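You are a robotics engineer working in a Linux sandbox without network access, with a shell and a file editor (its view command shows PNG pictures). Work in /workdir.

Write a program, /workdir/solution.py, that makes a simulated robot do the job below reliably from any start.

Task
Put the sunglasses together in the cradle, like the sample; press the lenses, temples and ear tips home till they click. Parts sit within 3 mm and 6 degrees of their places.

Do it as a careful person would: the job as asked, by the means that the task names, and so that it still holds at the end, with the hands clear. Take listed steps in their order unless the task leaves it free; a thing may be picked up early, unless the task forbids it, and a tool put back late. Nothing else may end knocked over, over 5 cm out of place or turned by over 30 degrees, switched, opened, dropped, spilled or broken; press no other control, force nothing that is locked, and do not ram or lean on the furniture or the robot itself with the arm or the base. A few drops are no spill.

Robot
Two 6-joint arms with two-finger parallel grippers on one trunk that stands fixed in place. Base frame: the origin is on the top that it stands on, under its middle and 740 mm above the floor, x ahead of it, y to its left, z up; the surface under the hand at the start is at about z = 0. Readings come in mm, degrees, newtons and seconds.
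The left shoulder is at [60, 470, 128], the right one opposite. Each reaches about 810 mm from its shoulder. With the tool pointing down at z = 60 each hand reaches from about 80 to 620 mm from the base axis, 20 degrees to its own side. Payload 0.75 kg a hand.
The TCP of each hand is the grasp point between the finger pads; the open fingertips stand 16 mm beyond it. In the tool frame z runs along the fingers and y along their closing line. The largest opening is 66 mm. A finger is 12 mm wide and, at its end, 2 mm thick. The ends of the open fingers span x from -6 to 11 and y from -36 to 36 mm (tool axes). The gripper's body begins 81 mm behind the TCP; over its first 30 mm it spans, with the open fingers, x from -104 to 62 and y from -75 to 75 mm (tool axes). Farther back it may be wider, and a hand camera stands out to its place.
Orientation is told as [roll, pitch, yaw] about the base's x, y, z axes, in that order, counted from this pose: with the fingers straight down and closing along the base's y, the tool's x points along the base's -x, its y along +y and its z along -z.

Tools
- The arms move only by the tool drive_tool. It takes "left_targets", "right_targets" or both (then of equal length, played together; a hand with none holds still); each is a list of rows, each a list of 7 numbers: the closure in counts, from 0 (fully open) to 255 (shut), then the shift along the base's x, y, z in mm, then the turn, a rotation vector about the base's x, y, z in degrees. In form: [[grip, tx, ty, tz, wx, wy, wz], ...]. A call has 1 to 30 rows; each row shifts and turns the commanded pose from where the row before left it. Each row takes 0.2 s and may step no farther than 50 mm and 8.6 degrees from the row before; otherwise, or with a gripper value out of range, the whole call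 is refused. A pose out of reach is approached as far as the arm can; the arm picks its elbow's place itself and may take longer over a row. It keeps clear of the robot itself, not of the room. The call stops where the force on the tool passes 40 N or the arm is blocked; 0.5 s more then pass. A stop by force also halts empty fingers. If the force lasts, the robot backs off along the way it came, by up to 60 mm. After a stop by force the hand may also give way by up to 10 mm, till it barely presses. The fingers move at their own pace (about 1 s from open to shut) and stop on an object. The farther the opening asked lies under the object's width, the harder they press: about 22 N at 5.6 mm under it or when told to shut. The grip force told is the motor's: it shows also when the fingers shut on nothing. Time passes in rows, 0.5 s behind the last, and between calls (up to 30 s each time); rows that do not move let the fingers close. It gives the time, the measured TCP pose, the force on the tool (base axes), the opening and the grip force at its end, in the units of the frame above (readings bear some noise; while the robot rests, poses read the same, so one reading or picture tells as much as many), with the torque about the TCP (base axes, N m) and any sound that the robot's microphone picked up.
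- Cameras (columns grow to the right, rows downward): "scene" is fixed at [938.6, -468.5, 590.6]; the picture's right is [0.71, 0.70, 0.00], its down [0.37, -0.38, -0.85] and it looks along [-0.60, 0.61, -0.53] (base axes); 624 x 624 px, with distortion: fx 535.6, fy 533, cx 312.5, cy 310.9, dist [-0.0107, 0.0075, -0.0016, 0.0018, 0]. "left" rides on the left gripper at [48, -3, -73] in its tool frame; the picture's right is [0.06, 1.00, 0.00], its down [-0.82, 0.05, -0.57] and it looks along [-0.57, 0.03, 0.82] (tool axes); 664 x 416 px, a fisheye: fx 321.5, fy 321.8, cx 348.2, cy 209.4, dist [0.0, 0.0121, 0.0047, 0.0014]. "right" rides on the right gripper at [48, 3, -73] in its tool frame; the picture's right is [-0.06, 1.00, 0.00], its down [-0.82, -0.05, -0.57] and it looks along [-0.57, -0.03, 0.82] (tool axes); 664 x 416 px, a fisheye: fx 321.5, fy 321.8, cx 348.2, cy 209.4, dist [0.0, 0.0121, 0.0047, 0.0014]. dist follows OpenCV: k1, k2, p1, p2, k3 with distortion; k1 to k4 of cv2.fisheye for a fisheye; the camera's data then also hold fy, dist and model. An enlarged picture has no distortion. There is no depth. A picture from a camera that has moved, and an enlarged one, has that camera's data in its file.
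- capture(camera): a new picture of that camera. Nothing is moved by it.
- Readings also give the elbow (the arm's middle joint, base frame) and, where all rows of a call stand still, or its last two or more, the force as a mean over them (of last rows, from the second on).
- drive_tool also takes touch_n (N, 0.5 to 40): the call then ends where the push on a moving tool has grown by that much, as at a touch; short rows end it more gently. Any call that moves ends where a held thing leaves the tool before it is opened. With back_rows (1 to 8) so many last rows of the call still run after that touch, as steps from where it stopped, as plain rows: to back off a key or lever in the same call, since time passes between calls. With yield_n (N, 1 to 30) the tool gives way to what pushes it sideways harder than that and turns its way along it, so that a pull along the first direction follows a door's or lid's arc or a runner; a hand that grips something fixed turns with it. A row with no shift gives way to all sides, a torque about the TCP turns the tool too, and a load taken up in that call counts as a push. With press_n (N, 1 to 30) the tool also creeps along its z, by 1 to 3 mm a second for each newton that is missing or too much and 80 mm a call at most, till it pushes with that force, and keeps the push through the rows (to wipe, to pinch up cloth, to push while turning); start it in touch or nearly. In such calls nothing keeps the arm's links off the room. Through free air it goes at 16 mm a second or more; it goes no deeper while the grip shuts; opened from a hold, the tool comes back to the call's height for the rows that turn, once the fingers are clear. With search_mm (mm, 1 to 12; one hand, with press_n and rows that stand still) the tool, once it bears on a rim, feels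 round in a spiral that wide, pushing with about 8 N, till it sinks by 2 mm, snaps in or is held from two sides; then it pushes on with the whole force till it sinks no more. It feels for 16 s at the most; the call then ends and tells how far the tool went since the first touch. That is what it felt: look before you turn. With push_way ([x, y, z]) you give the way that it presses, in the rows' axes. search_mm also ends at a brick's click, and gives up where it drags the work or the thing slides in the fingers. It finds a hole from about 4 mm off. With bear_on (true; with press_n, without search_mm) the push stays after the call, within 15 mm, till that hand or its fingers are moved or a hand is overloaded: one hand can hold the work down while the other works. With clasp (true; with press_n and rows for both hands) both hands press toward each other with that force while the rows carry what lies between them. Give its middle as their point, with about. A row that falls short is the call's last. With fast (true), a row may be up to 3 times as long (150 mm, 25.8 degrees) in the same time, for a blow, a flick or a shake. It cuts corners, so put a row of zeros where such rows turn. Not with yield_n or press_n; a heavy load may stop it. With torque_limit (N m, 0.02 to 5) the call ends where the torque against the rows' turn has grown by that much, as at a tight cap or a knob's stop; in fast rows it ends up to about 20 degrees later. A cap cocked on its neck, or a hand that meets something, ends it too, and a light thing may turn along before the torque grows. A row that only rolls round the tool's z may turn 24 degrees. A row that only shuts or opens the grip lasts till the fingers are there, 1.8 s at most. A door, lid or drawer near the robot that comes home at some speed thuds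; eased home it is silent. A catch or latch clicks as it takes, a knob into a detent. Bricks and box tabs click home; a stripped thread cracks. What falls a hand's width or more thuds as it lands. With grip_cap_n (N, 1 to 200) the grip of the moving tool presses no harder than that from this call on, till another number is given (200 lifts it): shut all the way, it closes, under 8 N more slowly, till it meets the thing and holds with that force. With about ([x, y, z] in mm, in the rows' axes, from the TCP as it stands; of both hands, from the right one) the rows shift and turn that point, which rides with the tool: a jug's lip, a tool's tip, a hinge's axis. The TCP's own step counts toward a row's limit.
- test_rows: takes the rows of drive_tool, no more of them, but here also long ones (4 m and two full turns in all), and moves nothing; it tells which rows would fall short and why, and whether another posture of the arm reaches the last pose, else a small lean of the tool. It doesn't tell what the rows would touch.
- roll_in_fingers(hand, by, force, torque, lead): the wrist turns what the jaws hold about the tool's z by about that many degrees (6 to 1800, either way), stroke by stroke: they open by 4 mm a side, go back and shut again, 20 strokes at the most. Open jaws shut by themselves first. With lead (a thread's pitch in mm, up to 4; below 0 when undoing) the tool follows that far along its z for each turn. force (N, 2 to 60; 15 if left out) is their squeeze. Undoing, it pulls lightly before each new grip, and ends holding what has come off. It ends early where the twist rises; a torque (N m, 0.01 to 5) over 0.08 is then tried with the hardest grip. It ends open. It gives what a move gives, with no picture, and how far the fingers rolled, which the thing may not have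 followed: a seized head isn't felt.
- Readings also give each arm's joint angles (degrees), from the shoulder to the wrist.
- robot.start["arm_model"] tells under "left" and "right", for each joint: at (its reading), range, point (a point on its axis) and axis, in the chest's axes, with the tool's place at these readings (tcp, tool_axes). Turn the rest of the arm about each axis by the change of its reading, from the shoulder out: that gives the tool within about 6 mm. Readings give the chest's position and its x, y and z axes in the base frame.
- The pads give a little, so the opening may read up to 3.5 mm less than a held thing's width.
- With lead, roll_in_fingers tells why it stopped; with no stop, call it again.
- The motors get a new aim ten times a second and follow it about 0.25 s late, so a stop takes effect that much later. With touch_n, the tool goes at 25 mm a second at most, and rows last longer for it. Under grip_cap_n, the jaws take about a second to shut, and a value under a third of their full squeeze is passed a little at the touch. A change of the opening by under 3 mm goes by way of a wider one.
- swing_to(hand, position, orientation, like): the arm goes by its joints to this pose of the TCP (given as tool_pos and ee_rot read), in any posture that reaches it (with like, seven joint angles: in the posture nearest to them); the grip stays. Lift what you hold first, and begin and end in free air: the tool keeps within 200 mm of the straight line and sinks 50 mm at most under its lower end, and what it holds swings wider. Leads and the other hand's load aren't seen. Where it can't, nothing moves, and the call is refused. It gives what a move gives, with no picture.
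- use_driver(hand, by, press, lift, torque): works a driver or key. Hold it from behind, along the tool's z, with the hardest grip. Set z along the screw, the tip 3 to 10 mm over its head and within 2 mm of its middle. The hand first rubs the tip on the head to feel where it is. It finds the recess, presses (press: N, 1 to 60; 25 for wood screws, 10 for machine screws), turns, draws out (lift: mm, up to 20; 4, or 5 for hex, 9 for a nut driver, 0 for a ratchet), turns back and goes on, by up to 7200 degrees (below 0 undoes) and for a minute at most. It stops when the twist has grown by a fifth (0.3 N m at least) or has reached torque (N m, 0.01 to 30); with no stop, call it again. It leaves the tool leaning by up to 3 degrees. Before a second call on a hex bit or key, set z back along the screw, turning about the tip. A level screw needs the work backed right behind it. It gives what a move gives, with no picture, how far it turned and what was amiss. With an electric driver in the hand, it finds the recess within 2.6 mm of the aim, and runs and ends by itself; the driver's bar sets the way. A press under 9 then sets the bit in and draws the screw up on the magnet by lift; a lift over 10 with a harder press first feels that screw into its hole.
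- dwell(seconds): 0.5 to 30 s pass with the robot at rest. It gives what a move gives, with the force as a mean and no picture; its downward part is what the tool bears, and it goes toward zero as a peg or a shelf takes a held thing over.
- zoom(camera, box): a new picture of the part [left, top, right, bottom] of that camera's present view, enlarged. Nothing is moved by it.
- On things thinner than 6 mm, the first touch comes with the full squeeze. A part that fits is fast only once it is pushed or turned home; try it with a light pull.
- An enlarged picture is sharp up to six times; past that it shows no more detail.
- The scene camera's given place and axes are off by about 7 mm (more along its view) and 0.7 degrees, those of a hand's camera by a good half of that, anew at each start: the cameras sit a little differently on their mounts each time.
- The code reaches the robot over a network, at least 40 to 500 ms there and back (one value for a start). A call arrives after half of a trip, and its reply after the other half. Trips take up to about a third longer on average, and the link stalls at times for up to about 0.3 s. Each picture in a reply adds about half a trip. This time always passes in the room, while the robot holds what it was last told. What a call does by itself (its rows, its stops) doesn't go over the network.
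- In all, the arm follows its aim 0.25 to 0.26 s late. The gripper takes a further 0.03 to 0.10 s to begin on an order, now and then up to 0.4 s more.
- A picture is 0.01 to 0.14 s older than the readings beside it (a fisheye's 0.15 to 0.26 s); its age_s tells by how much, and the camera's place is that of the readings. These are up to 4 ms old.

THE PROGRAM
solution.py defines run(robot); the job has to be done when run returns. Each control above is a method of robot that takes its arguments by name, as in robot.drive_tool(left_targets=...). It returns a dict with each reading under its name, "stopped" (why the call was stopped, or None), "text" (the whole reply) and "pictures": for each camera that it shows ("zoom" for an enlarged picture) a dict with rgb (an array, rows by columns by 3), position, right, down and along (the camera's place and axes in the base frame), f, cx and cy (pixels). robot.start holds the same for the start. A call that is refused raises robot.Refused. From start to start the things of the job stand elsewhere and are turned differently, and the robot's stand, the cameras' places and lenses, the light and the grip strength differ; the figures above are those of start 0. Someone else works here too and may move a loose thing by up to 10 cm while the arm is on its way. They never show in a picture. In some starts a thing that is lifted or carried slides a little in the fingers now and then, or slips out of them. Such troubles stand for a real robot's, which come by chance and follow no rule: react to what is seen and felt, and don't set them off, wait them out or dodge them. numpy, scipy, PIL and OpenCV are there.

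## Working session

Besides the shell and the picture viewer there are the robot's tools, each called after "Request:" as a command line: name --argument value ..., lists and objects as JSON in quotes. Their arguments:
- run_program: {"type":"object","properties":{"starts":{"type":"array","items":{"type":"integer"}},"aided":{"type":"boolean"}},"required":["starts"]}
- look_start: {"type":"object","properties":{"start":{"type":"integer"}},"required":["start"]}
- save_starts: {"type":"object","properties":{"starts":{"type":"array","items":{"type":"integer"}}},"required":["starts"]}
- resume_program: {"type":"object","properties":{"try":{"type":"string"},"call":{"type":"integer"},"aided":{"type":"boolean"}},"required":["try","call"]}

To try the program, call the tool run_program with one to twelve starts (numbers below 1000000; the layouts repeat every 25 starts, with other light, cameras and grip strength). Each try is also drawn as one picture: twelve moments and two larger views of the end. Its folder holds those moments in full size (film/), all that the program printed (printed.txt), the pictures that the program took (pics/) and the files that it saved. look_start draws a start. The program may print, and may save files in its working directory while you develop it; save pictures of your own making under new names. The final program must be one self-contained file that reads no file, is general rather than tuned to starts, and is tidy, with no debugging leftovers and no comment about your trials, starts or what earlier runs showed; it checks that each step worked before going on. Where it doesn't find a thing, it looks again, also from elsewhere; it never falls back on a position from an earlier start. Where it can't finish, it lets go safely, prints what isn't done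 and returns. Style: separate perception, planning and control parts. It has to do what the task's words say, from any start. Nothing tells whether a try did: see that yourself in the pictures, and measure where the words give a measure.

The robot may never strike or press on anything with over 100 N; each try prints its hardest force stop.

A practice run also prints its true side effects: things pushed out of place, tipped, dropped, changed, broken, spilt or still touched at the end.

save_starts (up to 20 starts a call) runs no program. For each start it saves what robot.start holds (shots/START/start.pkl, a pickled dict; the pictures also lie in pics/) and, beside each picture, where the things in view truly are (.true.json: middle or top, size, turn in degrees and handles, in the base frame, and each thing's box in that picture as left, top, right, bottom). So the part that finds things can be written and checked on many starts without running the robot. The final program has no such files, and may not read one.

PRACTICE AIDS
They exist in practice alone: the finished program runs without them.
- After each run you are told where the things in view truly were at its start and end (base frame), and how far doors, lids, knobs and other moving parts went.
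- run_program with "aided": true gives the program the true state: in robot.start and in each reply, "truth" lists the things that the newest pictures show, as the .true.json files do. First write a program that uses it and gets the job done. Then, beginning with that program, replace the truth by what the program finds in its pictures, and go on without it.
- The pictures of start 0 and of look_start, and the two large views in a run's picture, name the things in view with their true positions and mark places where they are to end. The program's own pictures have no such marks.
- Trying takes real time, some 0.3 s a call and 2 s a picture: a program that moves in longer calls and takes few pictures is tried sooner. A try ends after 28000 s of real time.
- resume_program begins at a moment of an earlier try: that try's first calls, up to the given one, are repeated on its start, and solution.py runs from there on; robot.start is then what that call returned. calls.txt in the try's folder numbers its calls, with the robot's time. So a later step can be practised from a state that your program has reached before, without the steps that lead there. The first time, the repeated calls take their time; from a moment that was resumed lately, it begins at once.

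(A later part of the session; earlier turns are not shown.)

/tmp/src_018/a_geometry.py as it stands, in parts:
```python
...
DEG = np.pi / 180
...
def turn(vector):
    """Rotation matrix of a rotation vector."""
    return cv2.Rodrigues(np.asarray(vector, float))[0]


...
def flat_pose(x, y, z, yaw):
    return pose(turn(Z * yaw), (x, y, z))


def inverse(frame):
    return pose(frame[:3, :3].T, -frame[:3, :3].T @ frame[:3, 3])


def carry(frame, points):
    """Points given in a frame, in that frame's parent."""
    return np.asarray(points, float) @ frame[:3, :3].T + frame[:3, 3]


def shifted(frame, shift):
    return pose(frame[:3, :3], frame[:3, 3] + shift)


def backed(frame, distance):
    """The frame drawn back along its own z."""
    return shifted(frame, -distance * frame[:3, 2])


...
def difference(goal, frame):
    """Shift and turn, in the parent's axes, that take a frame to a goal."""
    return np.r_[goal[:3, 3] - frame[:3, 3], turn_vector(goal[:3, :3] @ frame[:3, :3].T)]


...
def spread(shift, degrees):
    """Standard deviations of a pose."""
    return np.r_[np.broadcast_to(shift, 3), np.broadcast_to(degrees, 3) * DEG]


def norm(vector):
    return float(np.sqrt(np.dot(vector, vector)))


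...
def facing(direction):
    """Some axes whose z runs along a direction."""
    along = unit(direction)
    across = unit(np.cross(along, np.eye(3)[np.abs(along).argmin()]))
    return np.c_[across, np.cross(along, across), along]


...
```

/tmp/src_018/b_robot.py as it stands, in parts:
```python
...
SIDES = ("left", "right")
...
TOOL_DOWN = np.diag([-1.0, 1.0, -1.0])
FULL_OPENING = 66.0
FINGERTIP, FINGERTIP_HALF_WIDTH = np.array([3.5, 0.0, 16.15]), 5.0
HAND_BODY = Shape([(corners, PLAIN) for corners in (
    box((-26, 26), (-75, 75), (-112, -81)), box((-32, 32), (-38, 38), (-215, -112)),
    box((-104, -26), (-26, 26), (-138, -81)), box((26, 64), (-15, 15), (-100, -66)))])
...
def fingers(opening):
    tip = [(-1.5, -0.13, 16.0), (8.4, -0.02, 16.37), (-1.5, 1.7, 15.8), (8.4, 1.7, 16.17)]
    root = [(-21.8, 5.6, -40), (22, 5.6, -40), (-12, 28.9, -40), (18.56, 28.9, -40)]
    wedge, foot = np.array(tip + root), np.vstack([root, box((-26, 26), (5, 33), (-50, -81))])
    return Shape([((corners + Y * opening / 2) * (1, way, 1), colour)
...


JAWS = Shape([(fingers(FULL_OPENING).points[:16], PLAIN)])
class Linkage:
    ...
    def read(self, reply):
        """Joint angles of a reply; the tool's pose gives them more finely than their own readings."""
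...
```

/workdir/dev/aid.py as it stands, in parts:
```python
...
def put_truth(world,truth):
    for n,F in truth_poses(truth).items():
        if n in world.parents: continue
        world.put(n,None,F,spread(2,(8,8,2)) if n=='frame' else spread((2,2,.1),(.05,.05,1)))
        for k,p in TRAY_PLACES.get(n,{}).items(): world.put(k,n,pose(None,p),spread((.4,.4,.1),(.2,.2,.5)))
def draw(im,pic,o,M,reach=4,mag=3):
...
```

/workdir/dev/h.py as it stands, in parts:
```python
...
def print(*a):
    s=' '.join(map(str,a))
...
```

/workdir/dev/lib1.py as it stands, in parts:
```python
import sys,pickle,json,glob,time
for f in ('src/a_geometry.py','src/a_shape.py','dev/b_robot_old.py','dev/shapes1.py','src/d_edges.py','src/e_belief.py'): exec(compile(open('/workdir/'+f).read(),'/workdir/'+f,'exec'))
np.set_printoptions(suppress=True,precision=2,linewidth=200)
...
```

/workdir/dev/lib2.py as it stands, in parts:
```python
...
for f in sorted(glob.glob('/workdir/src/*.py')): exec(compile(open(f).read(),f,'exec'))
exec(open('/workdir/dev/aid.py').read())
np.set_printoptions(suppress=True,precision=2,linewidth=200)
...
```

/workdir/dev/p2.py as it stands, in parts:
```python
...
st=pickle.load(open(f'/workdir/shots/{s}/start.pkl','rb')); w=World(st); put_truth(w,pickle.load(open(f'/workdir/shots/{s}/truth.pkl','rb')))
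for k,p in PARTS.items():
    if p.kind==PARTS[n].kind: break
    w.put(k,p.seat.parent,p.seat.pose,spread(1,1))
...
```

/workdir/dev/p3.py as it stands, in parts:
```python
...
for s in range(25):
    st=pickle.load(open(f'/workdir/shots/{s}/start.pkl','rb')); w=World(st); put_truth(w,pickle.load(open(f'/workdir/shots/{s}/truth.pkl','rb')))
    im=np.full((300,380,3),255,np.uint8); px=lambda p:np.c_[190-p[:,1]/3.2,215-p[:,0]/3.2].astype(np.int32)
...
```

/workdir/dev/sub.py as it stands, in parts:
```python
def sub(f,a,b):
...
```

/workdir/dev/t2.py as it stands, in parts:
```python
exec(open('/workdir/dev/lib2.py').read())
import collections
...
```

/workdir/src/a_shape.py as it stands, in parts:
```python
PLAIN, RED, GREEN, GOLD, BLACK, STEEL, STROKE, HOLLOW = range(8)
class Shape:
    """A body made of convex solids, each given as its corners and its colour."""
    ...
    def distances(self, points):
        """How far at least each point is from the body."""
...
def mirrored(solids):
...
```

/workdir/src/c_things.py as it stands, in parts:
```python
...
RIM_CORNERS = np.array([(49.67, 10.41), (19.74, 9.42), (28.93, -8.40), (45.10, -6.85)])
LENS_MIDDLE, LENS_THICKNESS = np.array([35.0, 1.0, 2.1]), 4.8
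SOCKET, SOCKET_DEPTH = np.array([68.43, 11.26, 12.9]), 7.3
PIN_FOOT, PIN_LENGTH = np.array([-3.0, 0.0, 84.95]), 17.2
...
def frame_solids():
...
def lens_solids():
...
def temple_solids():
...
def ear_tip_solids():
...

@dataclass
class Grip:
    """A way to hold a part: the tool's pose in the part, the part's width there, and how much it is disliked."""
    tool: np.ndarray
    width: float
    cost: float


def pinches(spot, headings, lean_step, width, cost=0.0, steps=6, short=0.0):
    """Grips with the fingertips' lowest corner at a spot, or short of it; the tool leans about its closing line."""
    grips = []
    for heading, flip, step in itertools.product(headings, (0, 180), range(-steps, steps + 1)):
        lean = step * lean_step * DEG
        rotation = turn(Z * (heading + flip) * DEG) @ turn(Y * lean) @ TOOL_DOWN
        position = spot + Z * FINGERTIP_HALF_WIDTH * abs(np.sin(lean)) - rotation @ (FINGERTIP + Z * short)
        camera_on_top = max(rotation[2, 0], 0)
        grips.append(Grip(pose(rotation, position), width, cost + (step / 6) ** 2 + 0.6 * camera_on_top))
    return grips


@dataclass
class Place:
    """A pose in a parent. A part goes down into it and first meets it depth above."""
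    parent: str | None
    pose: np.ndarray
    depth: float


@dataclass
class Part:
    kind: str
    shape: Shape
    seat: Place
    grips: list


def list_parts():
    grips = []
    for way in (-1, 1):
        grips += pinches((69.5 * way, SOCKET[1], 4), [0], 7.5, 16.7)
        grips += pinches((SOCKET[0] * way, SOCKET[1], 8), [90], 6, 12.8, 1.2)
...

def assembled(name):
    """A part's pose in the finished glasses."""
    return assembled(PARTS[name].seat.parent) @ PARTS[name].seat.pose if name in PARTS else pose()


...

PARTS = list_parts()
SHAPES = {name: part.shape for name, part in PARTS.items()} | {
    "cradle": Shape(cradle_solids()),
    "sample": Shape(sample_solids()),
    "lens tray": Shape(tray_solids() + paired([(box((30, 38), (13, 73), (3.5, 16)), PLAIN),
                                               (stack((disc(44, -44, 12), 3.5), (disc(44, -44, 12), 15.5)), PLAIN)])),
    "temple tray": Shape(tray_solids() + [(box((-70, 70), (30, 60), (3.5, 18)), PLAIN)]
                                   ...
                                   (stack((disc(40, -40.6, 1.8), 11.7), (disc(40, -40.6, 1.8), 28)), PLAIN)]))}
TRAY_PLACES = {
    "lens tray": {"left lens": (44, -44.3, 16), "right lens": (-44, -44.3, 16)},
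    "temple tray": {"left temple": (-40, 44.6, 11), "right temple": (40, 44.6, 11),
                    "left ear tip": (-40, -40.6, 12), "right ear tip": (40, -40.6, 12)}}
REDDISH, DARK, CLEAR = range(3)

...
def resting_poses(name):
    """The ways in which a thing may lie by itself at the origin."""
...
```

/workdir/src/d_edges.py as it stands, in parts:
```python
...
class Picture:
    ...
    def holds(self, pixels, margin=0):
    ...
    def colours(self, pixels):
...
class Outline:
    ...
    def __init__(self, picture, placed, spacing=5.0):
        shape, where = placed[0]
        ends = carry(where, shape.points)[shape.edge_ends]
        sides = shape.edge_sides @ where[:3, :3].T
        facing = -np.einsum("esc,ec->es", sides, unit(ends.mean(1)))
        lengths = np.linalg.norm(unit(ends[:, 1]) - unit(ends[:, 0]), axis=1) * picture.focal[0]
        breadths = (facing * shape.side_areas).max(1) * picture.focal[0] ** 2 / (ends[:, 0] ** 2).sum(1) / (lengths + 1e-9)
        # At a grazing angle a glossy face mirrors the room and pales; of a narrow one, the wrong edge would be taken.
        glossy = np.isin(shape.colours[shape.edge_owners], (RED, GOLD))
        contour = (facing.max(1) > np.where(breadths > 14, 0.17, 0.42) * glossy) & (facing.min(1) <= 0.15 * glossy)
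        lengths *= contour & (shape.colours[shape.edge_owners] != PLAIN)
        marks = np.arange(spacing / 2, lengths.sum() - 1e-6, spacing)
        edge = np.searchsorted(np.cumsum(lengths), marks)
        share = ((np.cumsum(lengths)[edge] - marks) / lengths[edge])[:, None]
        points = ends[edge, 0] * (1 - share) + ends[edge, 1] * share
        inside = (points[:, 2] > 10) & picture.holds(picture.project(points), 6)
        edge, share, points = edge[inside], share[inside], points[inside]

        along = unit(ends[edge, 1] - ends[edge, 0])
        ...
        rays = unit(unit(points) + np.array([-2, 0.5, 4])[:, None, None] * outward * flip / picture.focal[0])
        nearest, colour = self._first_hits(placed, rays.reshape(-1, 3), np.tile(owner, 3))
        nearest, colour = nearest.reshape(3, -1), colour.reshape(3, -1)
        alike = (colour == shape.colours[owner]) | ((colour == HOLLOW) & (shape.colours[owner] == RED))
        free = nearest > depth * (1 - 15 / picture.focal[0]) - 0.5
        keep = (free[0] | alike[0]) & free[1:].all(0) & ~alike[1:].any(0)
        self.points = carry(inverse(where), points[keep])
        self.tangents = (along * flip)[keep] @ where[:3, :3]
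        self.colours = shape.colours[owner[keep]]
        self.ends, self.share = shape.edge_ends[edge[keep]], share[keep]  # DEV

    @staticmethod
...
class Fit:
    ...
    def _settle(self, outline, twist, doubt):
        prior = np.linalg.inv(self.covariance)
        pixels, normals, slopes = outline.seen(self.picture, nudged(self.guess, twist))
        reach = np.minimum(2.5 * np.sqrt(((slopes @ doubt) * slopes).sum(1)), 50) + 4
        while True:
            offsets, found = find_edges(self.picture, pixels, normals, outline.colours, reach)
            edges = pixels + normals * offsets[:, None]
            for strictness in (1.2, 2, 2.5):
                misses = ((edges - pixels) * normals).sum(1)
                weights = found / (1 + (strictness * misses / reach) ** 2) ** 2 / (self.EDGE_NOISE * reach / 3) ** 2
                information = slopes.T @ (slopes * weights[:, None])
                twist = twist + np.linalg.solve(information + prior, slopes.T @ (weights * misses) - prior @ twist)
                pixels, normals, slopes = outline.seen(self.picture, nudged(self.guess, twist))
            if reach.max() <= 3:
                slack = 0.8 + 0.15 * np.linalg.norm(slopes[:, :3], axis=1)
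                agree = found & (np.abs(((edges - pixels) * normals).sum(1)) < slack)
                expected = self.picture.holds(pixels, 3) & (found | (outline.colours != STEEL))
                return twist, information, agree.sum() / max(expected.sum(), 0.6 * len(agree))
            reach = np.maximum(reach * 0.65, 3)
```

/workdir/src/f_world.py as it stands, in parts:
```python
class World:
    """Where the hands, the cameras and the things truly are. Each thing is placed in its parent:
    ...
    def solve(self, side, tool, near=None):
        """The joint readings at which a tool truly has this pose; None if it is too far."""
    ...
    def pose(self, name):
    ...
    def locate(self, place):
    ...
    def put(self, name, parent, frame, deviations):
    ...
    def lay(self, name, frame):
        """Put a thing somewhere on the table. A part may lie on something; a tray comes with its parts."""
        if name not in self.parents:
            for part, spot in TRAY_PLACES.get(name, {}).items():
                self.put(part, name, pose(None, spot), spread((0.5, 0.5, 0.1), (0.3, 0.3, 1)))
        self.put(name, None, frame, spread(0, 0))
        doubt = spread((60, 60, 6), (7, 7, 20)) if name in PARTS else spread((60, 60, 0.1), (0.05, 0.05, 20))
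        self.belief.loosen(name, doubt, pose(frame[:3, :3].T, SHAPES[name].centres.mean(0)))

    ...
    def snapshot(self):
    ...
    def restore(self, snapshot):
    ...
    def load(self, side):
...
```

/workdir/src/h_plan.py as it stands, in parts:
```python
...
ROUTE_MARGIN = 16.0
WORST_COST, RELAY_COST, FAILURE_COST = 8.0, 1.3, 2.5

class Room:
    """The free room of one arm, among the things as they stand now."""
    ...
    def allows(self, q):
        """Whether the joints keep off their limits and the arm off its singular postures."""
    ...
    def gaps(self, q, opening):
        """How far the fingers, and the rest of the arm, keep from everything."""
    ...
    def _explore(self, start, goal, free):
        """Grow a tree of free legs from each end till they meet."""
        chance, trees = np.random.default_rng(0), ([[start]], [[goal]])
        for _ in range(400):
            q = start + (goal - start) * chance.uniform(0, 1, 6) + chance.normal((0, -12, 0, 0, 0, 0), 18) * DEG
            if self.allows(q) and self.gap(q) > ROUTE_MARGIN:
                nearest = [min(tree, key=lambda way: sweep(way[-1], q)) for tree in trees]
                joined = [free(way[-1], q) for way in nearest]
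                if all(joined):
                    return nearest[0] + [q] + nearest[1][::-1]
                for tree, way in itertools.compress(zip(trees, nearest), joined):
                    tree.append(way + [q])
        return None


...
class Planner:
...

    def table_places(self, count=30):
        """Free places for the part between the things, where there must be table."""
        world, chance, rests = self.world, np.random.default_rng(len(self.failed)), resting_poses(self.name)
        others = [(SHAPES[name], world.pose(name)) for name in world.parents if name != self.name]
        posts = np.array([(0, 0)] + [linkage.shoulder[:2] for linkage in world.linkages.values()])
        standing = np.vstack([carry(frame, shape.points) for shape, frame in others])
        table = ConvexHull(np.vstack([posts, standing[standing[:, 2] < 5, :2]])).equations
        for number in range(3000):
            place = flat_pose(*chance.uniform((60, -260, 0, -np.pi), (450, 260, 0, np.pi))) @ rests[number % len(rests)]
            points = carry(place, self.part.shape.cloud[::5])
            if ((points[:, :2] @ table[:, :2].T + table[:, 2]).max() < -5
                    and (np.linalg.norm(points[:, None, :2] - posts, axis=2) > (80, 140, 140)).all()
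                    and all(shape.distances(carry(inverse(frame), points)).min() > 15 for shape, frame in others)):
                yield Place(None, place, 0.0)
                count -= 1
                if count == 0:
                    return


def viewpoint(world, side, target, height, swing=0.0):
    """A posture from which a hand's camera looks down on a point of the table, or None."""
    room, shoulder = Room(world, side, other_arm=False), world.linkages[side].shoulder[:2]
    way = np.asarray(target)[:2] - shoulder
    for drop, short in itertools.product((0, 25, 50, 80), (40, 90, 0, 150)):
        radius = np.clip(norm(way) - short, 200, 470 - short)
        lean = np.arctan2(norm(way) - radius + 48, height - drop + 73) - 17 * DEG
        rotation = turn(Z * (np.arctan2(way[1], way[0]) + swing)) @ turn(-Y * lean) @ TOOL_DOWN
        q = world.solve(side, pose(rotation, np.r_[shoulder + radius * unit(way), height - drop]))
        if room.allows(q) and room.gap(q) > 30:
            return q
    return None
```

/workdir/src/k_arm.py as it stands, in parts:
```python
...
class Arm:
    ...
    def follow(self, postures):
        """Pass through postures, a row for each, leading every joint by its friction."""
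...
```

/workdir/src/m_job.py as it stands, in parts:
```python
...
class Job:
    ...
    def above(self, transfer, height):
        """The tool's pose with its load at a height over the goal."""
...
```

View /tmp/m.jpg

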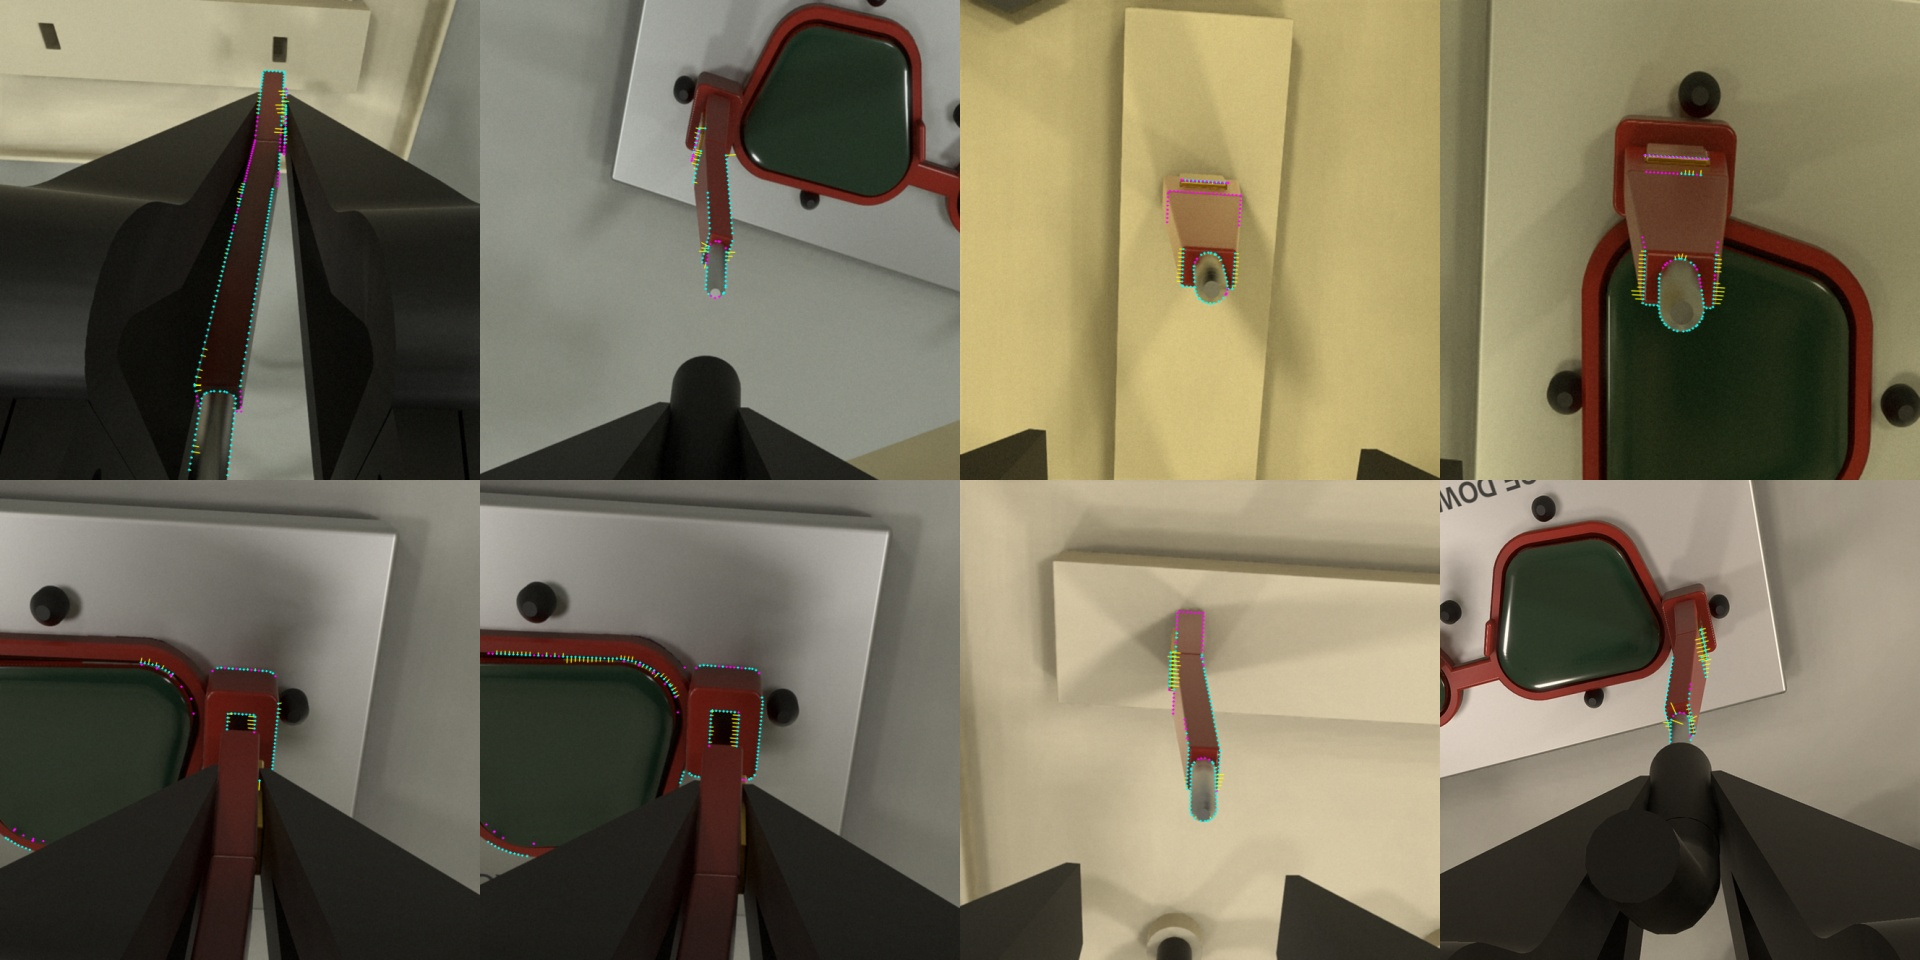

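```bash
cd /workdir; python3 - <<'E'
exec(open('/workdir/dev/sub.py').read())
sub('src/d_edges.py',"""        self.colours = shape.colours[owner[keep]]
""","""        self.colours = shape.colours[owner[keep]]
        self.faint = (self.colours == STEEL) | pale[edge[keep]]
""")
sub('src/d_edges.py',"""        contour = (facing.max(1) > np.where(breadths > 14, 0.17, 0.42) * glossy) & (facing.min(1) <= 0.15 * glossy)
""","""        pale = glossy & (facing.max(1) < 0.42)
        contour = ((facing > 0.15 * glossy[:, None]).sum(1) == 1) & (~pale | (breadths > 14))
""")
sub('src/d_edges.py',"(found | (outline.colours != STEEL))","(found | ~outline.faint)")

# grips
s=open('src/c_things.py').read()
a=s.index('@dataclass\nclass Grip'); b=s.index('def assembled')
s=s[:a]+'''@dataclass
class Grip:
    """A way to hold a shape: the tool's pose in it, its width there, and how much that way is disliked."""
    shape: Shape
    tool: np.ndarray
    width: float
    cost: float = 0.0

    @functools.cached_property
    def retreat(self):
        """How far back along the fingers the hand is clear of the part."""
        points = carry(inverse(self.tool), self.shape.cloud)
        return next(way for way in range(45, 300, 5) if JAWS.distances(points + Z * way).min() > 22)

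    @functools.cached_property
    def clean(self):
        """Whether the hand meets the part at the fingertips alone."""
        points, width = carry(inverse(self.tool), self.shape.cloud), round(self.width)
        passing = np.vstack([points + Z * way for way in range(15, self.retreat, 10)])
        return (HAND_BODY.distances(points).min() > 8 and fingers(width + 2).distances(points).min() > -0.3
                and fingers(min(width + 15, 66)).distances(passing).min() > 3.5)


def pinches(shape, spot, headings, leans, width, cost=0.0, short=0.0):
    """Grips with the fingertips' lowest corner at a spot, or short of it. The tool leans about its closing line;
    leans gives the step, the most that is still easy, and the most at all, in degrees."""
    grips, (step, easy, most), tall = [], leans, shape.points[:, 2].max() > 30
    for heading, flip, lean in itertools.product(headings, (0, 180), np.arange(-most, most + 1, step)):
        rotation = turn(Z * (heading + flip) * DEG) @ turn(Y * lean * DEG) @ TOOL_DOWN
        position = spot + Z * FINGERTIP_HALF_WIDTH * abs(rotation[2, 0]) - rotation @ (FINGERTIP + Z * short)
        # Seen end on, a tall part shows little of itself and hides its seat.
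        end_on = tall * max(1 - abs(lean - CAMERA_SLANT) / 21, 0)
        grips.append(Grip(shape, pose(rotation, position), width, cost + (lean / easy) ** 2 + max(lean, 0) / 100 + 4 * end_on))
    return grips


@dataclass
class Place:
    """A pose in a parent. A part goes down into it and first meets it depth above."""
    parent: str | None
    pose: np.ndarray
    depth: float


@dataclass
class Part:
    """A part goes from its store, a place in a tray, to its seat."""
    kind: str
    shape: Shape
    grips: list
    seat: Place
    store: Place | None = None


def frame_part():
    shape, grips = Shape(frame_solids()), []
    for way in (-1, 1):
        grips += pinches(shape, (69.5 * way, SOCKET[1], 4), [0], (7.5, 45, 45), 16.7)
        grips += pinches(shape, (SOCKET[0] * way, SOCKET[1], 8), [90], (6, 36, 36), 12.8, 1.2)
    return Part("frame", shape, grips, Place("cradle", pose(), 6.9))


def sided_parts(side, way):
    lens, temple, tip = (Shape(solids if way > 0 else mirrored(solids))
                         for solids in (lens_solids(), temple_solids(), ear_tip_solids()))

    def place(parent, spot, depth):
        return Place(parent, pose(None, np.multiply(spot, (way, 1, 1))), depth)

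    grips = pinches(lens, (1.0 * way, 0.1, 2.0), [3.6 * way], (4, 24, 24), 37.2)
    for first, last in (RIM_CORNERS[[(0, 2), (1, 3)], :] - LENS_MIDDLE[:2]) * (way, 1):
        heading = np.arctan2(first[0] - last[0], last[1] - first[1]) / DEG
        grips += pinches(lens, np.r_[(first + last) / 2, 2.0], [heading], (4, 24, 24), norm(last - first) + 19.7, 1.2)
    yield Part("lens", lens, grips, place("frame", LENS_MIDDLE, 2.9), place("lens tray", (-44, -44.3, 16), 0))

    grips = []
    for height, cost in ((18, 0), (32, 0.5), (48, 1.2)):
        grips += pinches(temple, Z * height, [90], (5, 60, 60), 5.5, cost)
        grips += pinches(temple, Z * height, [0], (5, 60, 90), 14 - height / 15, cost + 0.5, short=1.0)
    yield Part("temple", temple, grips, place("frame", SOCKET - Z * SOCKET_DEPTH, SOCKET_DEPTH),
               place("temple tray", (40, 44.6, 11), 7))

    grips = []
    for height, cost in ((10, 0), (21, 0.7)):
        grips += pinches(tip, Z * height, range(15, 180, 15), (9, 65, 54), 10, cost)
        grips += pinches(tip, Z * height, [0], (5, 65, 90), 10, cost, short=-2.0)
    yield Part("ear tip", tip, grips, place(side + " temple", PIN_FOOT, PIN_LENGTH), place("temple tray", (40, -40.6, 12), 16))


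'''+s[b:]
s=s.replace("PARTS = list_parts()\n","""PARTS = {"frame": frame_part()} | {f"{side} {part.kind}": part for side, way in zip(SIDES, (-1, 1))
                                   for part in sided_parts(side, way)}
""")
a=s.index('TRAY_PLACES'); b=s.index('REDDISH, DARK')
s=s[:a]+s[b:]
open('src/c_things.py','w').write(s)
sub('src/b_robot.py',"FULL_OPENING = 66.0\n","FULL_OPENING = 66.0\nCAMERA_SLANT = 26.0  # degrees between the fingers and the camera's line of sight to their tips\n")
sub('src/f_world.py',"""        if name not in self.parents:
            for part, spot in TRAY_PLACES.get(name, {}).items():
                self.put(part, name, pose(None, spot), spread((0.5, 0.5, 0.1), (0.3, 0.3, 1)))
""","""        for member, part in PARTS.items():
            if member not in self.parents and part.store and part.store.parent == name:
                self.put(member, name, part.store.pose, spread((0.5, 0.5, 0.1), (0.3, 0.3, 1)))
""")
sub('dev/aid.py',"for k,p in TRAY_PLACES.get(n,{}).items(): world.put(k,n,pose(None,p),spread((.4,.4,.1),(.2,.2,.5)))","for k,p in PARTS.items():\n            if p.store and p.store.parent==n: world.put(k,n,p.store.pose,spread((.4,.4,.1),(.2,.2,.5)))")

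# planner
s=open('src/h_plan.py').read()
a=s.index('@dataclass\nclass Transfer'); b=s.index('    def table_places')
s=s[:a]+'''@dataclass
class Transfer:
    """How one arm takes a part from one place to another. The cost includes the transfers that are to follow."""
    name: str
    side: str
    grip: Grip
    origin: Place
    goal: Place
    cost: float

    def resembles(self, side, grip):
        return side == self.side and norm(difference(self.grip.tool, grip.tool) / spread(20, 20)) < 1


def strain(q, tool):
    """How badly a posture suits fine work: stretched, near the straight wrist, or leaning across the arm."""
    across = tool[:3, 2] @ (-np.sin(q[0]), np.cos(q[0]), 0)
    return (28 * DEG / (q[2] - 11 * DEG)) ** 3 + (22 * DEG / q[4]) ** 3 + 2 * across ** 2 + 0.2 * (q[5] / np.pi) ** 4


class Planner:
    """Plans how a part gets to its seat, if need be by way of places where it is put down and gripped anew."""

    def __init__(self, world, name, failed=()):
        self.world, self.name, self.part = world, name, PARTS[name]
        self.rooms = {side: Room(world, side, [name], other_arm=False) for side in SIDES}
        self.origin = origin = Place(world.parents[name], world.belief.poses[name], self.part.seat.depth)
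        self.holds, self.present_grip = list(itertools.product(SIDES, self.part.grips)), None
        if origin.parent in SIDES:
            self.present_grip = Grip(self.part.shape, inverse(origin.pose), world.openings[origin.parent] + 1)
            self.holds.append((origin.parent, self.present_grip))
        self.hold_costs = np.array([TRANSFER_COST + grip.cost + FAILURE_COST * sum(old.resembles(side, grip) for old in failed)
                                    for side, grip in self.holds])

    def next_transfer(self):
        """The first transfer of the best way to the seat, or None."""
        direct = self.search([], [self.part.seat])
        if direct and direct.cost < 3 * TRANSFER_COST:
            return direct
        return self.search(self.stopovers(), [self.part.seat])

    def put_down(self):
        """The transfer of a held part to some free place, or None."""
        return self.search([], self.stopovers())

    def search(self, stopovers, goals):
        """Find the cheapest way by reach alone, add what its room costs, and go on so till the cheapest way is a known one."""
        places, known = [self.origin, *stopovers, *goals], set()
        costs = np.array([self.strains(place) for place in places])
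        while True:
            total, way = cheapest_way(costs, self.hold_costs, len(goals))
            if total == np.inf:
                return None
            unknown = {(place, hold) for first, hold, last in way for place in (first, last)} - known
            if not unknown:
                return Transfer(self.name, *self.holds[way[0][1]], self.origin, places[way[0][2]], total)
            place, hold = min(unknown, key=lambda pair: 0 < pair[0] <= len(stopovers))
            costs[place, hold] += self.tightness(places[place], *self.holds[hold])
            known.add((place, hold))

    def strains(self, place):
        """For each hold, its strain at a place; infinite where it does not reach."""
        if place.parent in SIDES:
            return np.array([0 if grip is self.present_grip else np.inf for _, grip in self.holds])
        frame, result = self.world.locate(place), np.full(len(self.holds), np.inf)
        for number, (side, grip) in enumerate(self.holds):
            tool = frame @ grip.tool
            if carry(tool, HAND_BODY.points)[:, 2].min() > 5 and self.rooms[side].allows(q := self.rooms[side].linkage.solve(tool)):
                result[number] = strain(q, tool)
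        return 0.3 * result if place is self.origin or place.depth == 0 else result + (place is not self.part.seat)

    def tightness(self, place, side, grip):
        """A cost for how narrowly the hand gets to a place and away; infinite if it does not."""
        if place.parent in SIDES:
            return 0.0
        if grip is not self.present_grip and not grip.clean:
            return np.inf
        room, tool = self.rooms[side], self.world.locate(place) @ grip.tool
        stations = [(shifted(tool, 1.5 * Z), 5), (shifted(tool, Z * (place.depth + 30)), 0)]
        stations += [(backed(tool, share * grip.retreat), 14) for share in (0.5, 1)]
        q, cost = None, 0.0
        for tool, slack in stations:
            q = self.world.solve(side, tool, q)
            if not room.allows(q):
                return np.inf
            finger_gap, hand_gap = np.array(room.gaps(q, grip.width + slack)) + 2 * (grip is self.present_grip)
            if finger_gap < -0.5 or hand_gap < 5:
                return np.inf
            cost = max(cost, (8 / hand_gap) ** 2 + 1 / (finger_gap + 1.5))
        return cost

    def stopovers(self):
        stores = [self.part.store] if self.part.store and self.origin.parent != self.part.store.parent else []
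        return stores + list(itertools.islice(self.table_places(), 30))

'''+s[b:]
s=s.replace("def table_places(self, count=30):","def table_places(self):").replace("np.random.default_rng(len(self.failed))","np.random.default_rng(0)").replace("""                count -= 1
                if count == 0:
                    return
""","""

def cheapest_way(costs, hold_costs, goal_count):
    \"\"\"From the cost of each hold at each place, the least total from the first place to one of the last ones,
    and its steps as (place, hold, place).\"\"\"
    totals, ways = np.r_[0, np.full(len(costs) - 1, np.inf)], [[]] * len(costs)
    for _ in range(4):
        taking = totals[:, None] + costs
        origins, arriving = taking.argmin(0), taking.min(0) + hold_costs + costs
        ways = [ways[origins[hold]] + [(origins[hold], hold, place)] if arriving[place, hold] < totals[place] else ways[place]
                for place, hold in enumerate(arriving.argmin(1))]
        totals = np.minimum(totals, arriving.min(1))
    return min(zip(totals[::-1][:goal_count], ways[::-1]), default=(np.inf, []))


def easiest_order(world, names):
    \"\"\"The order in which parts are least in each other's way.\"\"\"
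    def cost(order):
        before, total = world.snapshot(), 0.0
        for name in order:
            transfer = Planner(world, name).search([], [PARTS[name].seat])
            total += transfer.cost if transfer else 8 * TRANSFER_COST
            world.put(name, PARTS[name].seat.parent, PARTS[name].seat.pose, spread(1, 1))
        world.restore(before)
        return total

    return min(itertools.permutations(names), key=cost)
""").replace("WORST_COST, RELAY_COST, FAILURE_COST = 8.0, 1.3, 2.5","TRANSFER_COST, FAILURE_COST = 1.3, 2.0").replace("height, swing=0.0)","height)").replace("turn(Z * (np.arctan2(way[1], way[0]) + swing))","turn(Z * np.arctan2(way[1], way[0]))")
open('src/h_plan.py','w').write(s)
E
cat > dev/p1.py <<'E'
exec(open('/workdir/dev/lib2.py').read())
def chain(w,n):
    for k in range(5):
        o=Planner(w,n).next_transfer()
        if not o: print(' -----',end='|'); break
        print(f'{n[0].upper()}{o.side[0]}{o.grip.width:.0f}/{np.arcsin(-o.grip.tool[2,0])/DEG:.0f}'+(f' {o.cost-1.3:.1f}' if k==0 else ''),end='|' if o.goal is PARTS[n].seat else '>' if o.goal.parent is None else '>T>')
        w.put(n,o.goal.parent,o.goal.pose,spread(1,1))
        if o.goal is PARTS[n].seat: break
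    w.put(n,PARTS[n].seat.parent,PARTS[n].seat.pose,spread(1,1))
def layout(s):
    st=pickle.load(open(f'/workdir/shots/{s}/start.pkl','rb')); w=World(st); put_truth(w,pickle.load(open(f'/workdir/shots/{s}/truth.pkl','rb'))); return w
if sys.argv[0].endswith('p1.py'):
  for s in (map(int,sys.argv[1:]) if sys.argv[1:] else range(25)):
    w=layout(s); t0=time.time(); print(f'{s:2d}',end=' |')
    for kind in ('frame','lens','temple','ear tip'):
        for n in easiest_order(w,[n for n in PARTS if PARTS[n].kind==kind]): chain(w,n)
    print(f'{time.time()-t0:.0f}s',flush=True)
E
(python3 dev/t2.py new &  python3 dev/p1.py 0 1 5 6 7 8 10 11 13 17 21 23; wait)
```

```text
 0 |Fr17/15 0.9|Lr37/-0 2.6>Ll37/-4|Rr37/24 2.1|Rl6/10 0.6|Ll6/-0 0.4|Ll10/9 0.5|Rl10/9 0.6|5s
 1 |Fr17/-0 0.9|Lr37/-4 0.9|Rr37/-16 1.7|Rl12/-5 2.0|Ll6/-0 0.3|Rl10/27 0.9|Ll10/-0 0.4|6s
 5 |Fr17/-0 0.5|Lr37/8 1.1|Rr37/4 0.8|Rl6/20 1.0|Ll6/40 3.1|Rl10/27 0.9|Ll10/45 2.3|5s
frame None 10 sup 0.935 n 334.0 0.83@0:62 0.85@0:66 0.91@6:72 0.95@3:56
frame cradle 69 sup 0.866 n 227.0 0.68@3:291 0.69@0:201 0.7@3:200 0.7@1:227
frame left 6 sup 0.907 n 329.0 0.83@0:75 0.89@5:76 0.9@0:72 0.92@1:83
temple frame 26 sup 0.84 n 118.0 0.69@1:259 0.73@0:305 0.75@1:341 0.76@1:344
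temple left 25 sup 0.794 n 226.0 0.72@1:245 0.72@0:259 0.73@1:242 0.76@3:286
temple temple tray 20 sup 0.841 n 189.0 0.56@1:232 0.74@5:181 0.77@3:182 0.79@0:249
 6 |Fl17/-0 0.4|Ll37/-4 0.9|Rl37/-20 2.3|Lr6/-0 0.6|Rr13/20 1.3|Lr10/-0 0.5|Rr10/45 1.7|4s
 7 |Fl17/-0 0.6|Lr37/-0 2.6>Ll37/4|Rr37/-0 3.1>Rl37/12|Ll6/5 0.6|Rl13/25 1.4|Ll10/-0 0.5|Rl10/35 1.3|5s
 8 |Fr17/15 1.0|Lr37/-20 2.6|Rr37/-8 1.5|Rl11/-45 5.1|Ll6/15 1.0|Rl10/-45 3.8|Ll10/35 1.1|4s
10 |Fr17/-0 2.0>Fl17/-0|Lr37/-0 2.6>Ll37/-4|Rr37/-0 2.5>Rl37/-4|Rl6/5 0.6|Ll6/-0 0.4|Ll10/9 0.5|Rl10/-0 0.5|9s
11 |Fr13/12 2.0|Lr50/12 2.7|Rr50/12 2.4|Rl6/15 0.9|Ll11/40 4.1|Rl10/18 1.0|Ll10/45 1.9|4s
13 |Fr17/15 0.8|Lr37/-0 0.7|Rr37/4 0.9|Rl6/40 1.7|Ll6/30 1.0|Rl10/45 1.8|Ll10/36 1.3|2s
17 |Fl17/-0 0.4|Ll37/-4 0.9|Rl37/-8 1.1|Lr6/-0 0.6|Rr12/25 1.8|Rr10/36 1.6|Lr10/-0 0.5|4s
21 |Fr17/-0 0.5|Lr37/4 0.8|Rr37/12 1.4|Rl6/50 2.0|Ll6/25 0.8|Rl10/36 1.4|Ll10/27 1.0|2s
23 |Fl17/7 0.9|Ll37/-12 1.4|Rl37/-16 3.5>Rr37/-4|Rr12/-5 2.0|Lr6/-5 0.6|Rr10/18 1.2|Lr10/9 0.6|6s
```

```bash
cd /workdir; cat > dev/p4.py <<'E'
exec(open('/workdir/dev/p1.py').read())
for s in map(int,sys.argv[1:]):
    w=layout(s); t0=time.time(); print(f'{s:2d}',end=' |'); rng=np.random.default_rng(s)
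    for kind in ('frame','lens','temple','ear tip'):
        for n in [n for n in PARTS if PARTS[n].kind==kind]:
            if kind in('temple','ear tip'):
                a,b=w.pose(n)[:2,3],w.locate(PARTS[n].seat)[:2,3]
                for k in range(500):
                    p=a+(b-a)*rng.uniform()+rng.normal(0,40,2); F=flat_pose(*p,0,rng.uniform(0,6.3))@resting_poses(n)[rng.integers(2)]
                    if (abs(carry(inverse(w.pose('temple tray')),[*p,0])[:2])<100).all(): F[2,3]+=3.5
                    pts=carry(shifted(F,Z*3),SHAPES[n].cloud)
                    if all(SHAPES[o].distances(carry(inverse(w.pose(o)),pts)).min()>2 for o in w.parents if o!=n): break
                w.put(n,None,F,spread(1,1)); print('t' if F[2,3]>6 else '',end=''); chain(w,n)
            w.put(n,PARTS[n].seat.parent,PARTS[n].seat.pose,spread(1,1))
    print(f'{time.time()-t0:.0f}s',flush=True)
E
export OMP_NUM_THREADS=1 OPENBLAS_NUM_THREADS=1; (timeout 550 python3 dev/p4.py 0 1 2 3 4 5 6 7 > /tmp/a.txt & timeout 550 python3 dev/p4.py 8 9 10 11 12 13 14 15 > /tmp/b.txt; wait); cat /tmp/a.txt /tmp/b.txt
```

```text
 0 |Ll11/80 7.1|Rl13/50 7.2>T>Rl6/-0|tLl10/80 6.6>Ll10/54|Rr10/54 2.8|5s
 1 | -----| -----|Ll10/-90 12.6>Lr10/54|Rl10/80 9.2>Rr10/54|8s
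 2 |Ll12/65 3.8|Rl12/-45 8.1>T>Rl6/-0| -----|tRl10/55 2.4|3s
 3 |Ll13/90 7.7>Ll13/55|Rl13/70 10.8>Rl13/50>T>Rl6/-0|tLl10/60 5.6>Lr10/54|tRl10/54 4.4|6s
 4 |Ll13/55 6.9>T>Ll6/-0|Rr13/85 8.4>Rl13/-50|Ll10/-65 7.4>Ll10/54|Rl10/70 7.8>Rl10/54|7s
 5 |Ll13/55 9.9>T>Ll6/40|Rl12/60 8.4>T>Rl6/20|Lr10/-54 6.3|Rl10/54 3.2|3s
 6 |Ll13/60 4.0|Rr12/50 8.0>T>Rr13/20|Lr10/54 3.8|Rr10/54 3.7|3s
 7 |Ll13/65 13.5>Ll11/-45>T>Ll6/5|Rl13/65 11.6>Rl13/50>T>Rl13/25|Ll10/-54 3.2|tRl10/65 7.5>Rr10/54|5s
 8 |Lr13/50 3.8|tRl13/70 17.6>Rl13/50>T>Rl13/55>Rr13/55|Ll10/-80 4.2|tRl10/75 8.6>Rl10/54|7s
 9 |Lr13/60 3.2|Rr13/-60 7.8>Rl13/50|Lr10/55 2.4|Rr10/-60 8.9>Rr10/54|5s
10 |Ll13/60 6.9>T>Ll6/5|Rl12/65 8.0>T>Rl6/-0|Ll10/-80 7.5>Ll10/54|Rl10/60 7.1>T>Rl10/-0|7s
11 |Lr13/55 4.3|Rl12/65 8.9>T>Rl6/15|tLl10/55 3.0|Rl10/-90 7.9>Rl10/55|3s
12 |Ll13/65 7.1>T>Ll6/15|Rl12/65 4.9|Ll10/54 3.1|tRl10/50 3.4|3s
13 |Lr13/65 3.5| -----|Lr10/-50 2.8|Rl10/54 8.9>T>Rl10/45|2s
14 |Lr13/65 8.4>Lr13/-40|Rl13/60 7.4>T>Rl6/15|Ll10/-45 6.1|Rl10/55 7.2>T>Rl10/18|4s
15 |Lr13/90 8.0>Lr13/50|Rl13/50 7.8>T>Rl6/15|Ll10/-45 5.6|Rl10/75 6.4>Rl10/54|6s
```

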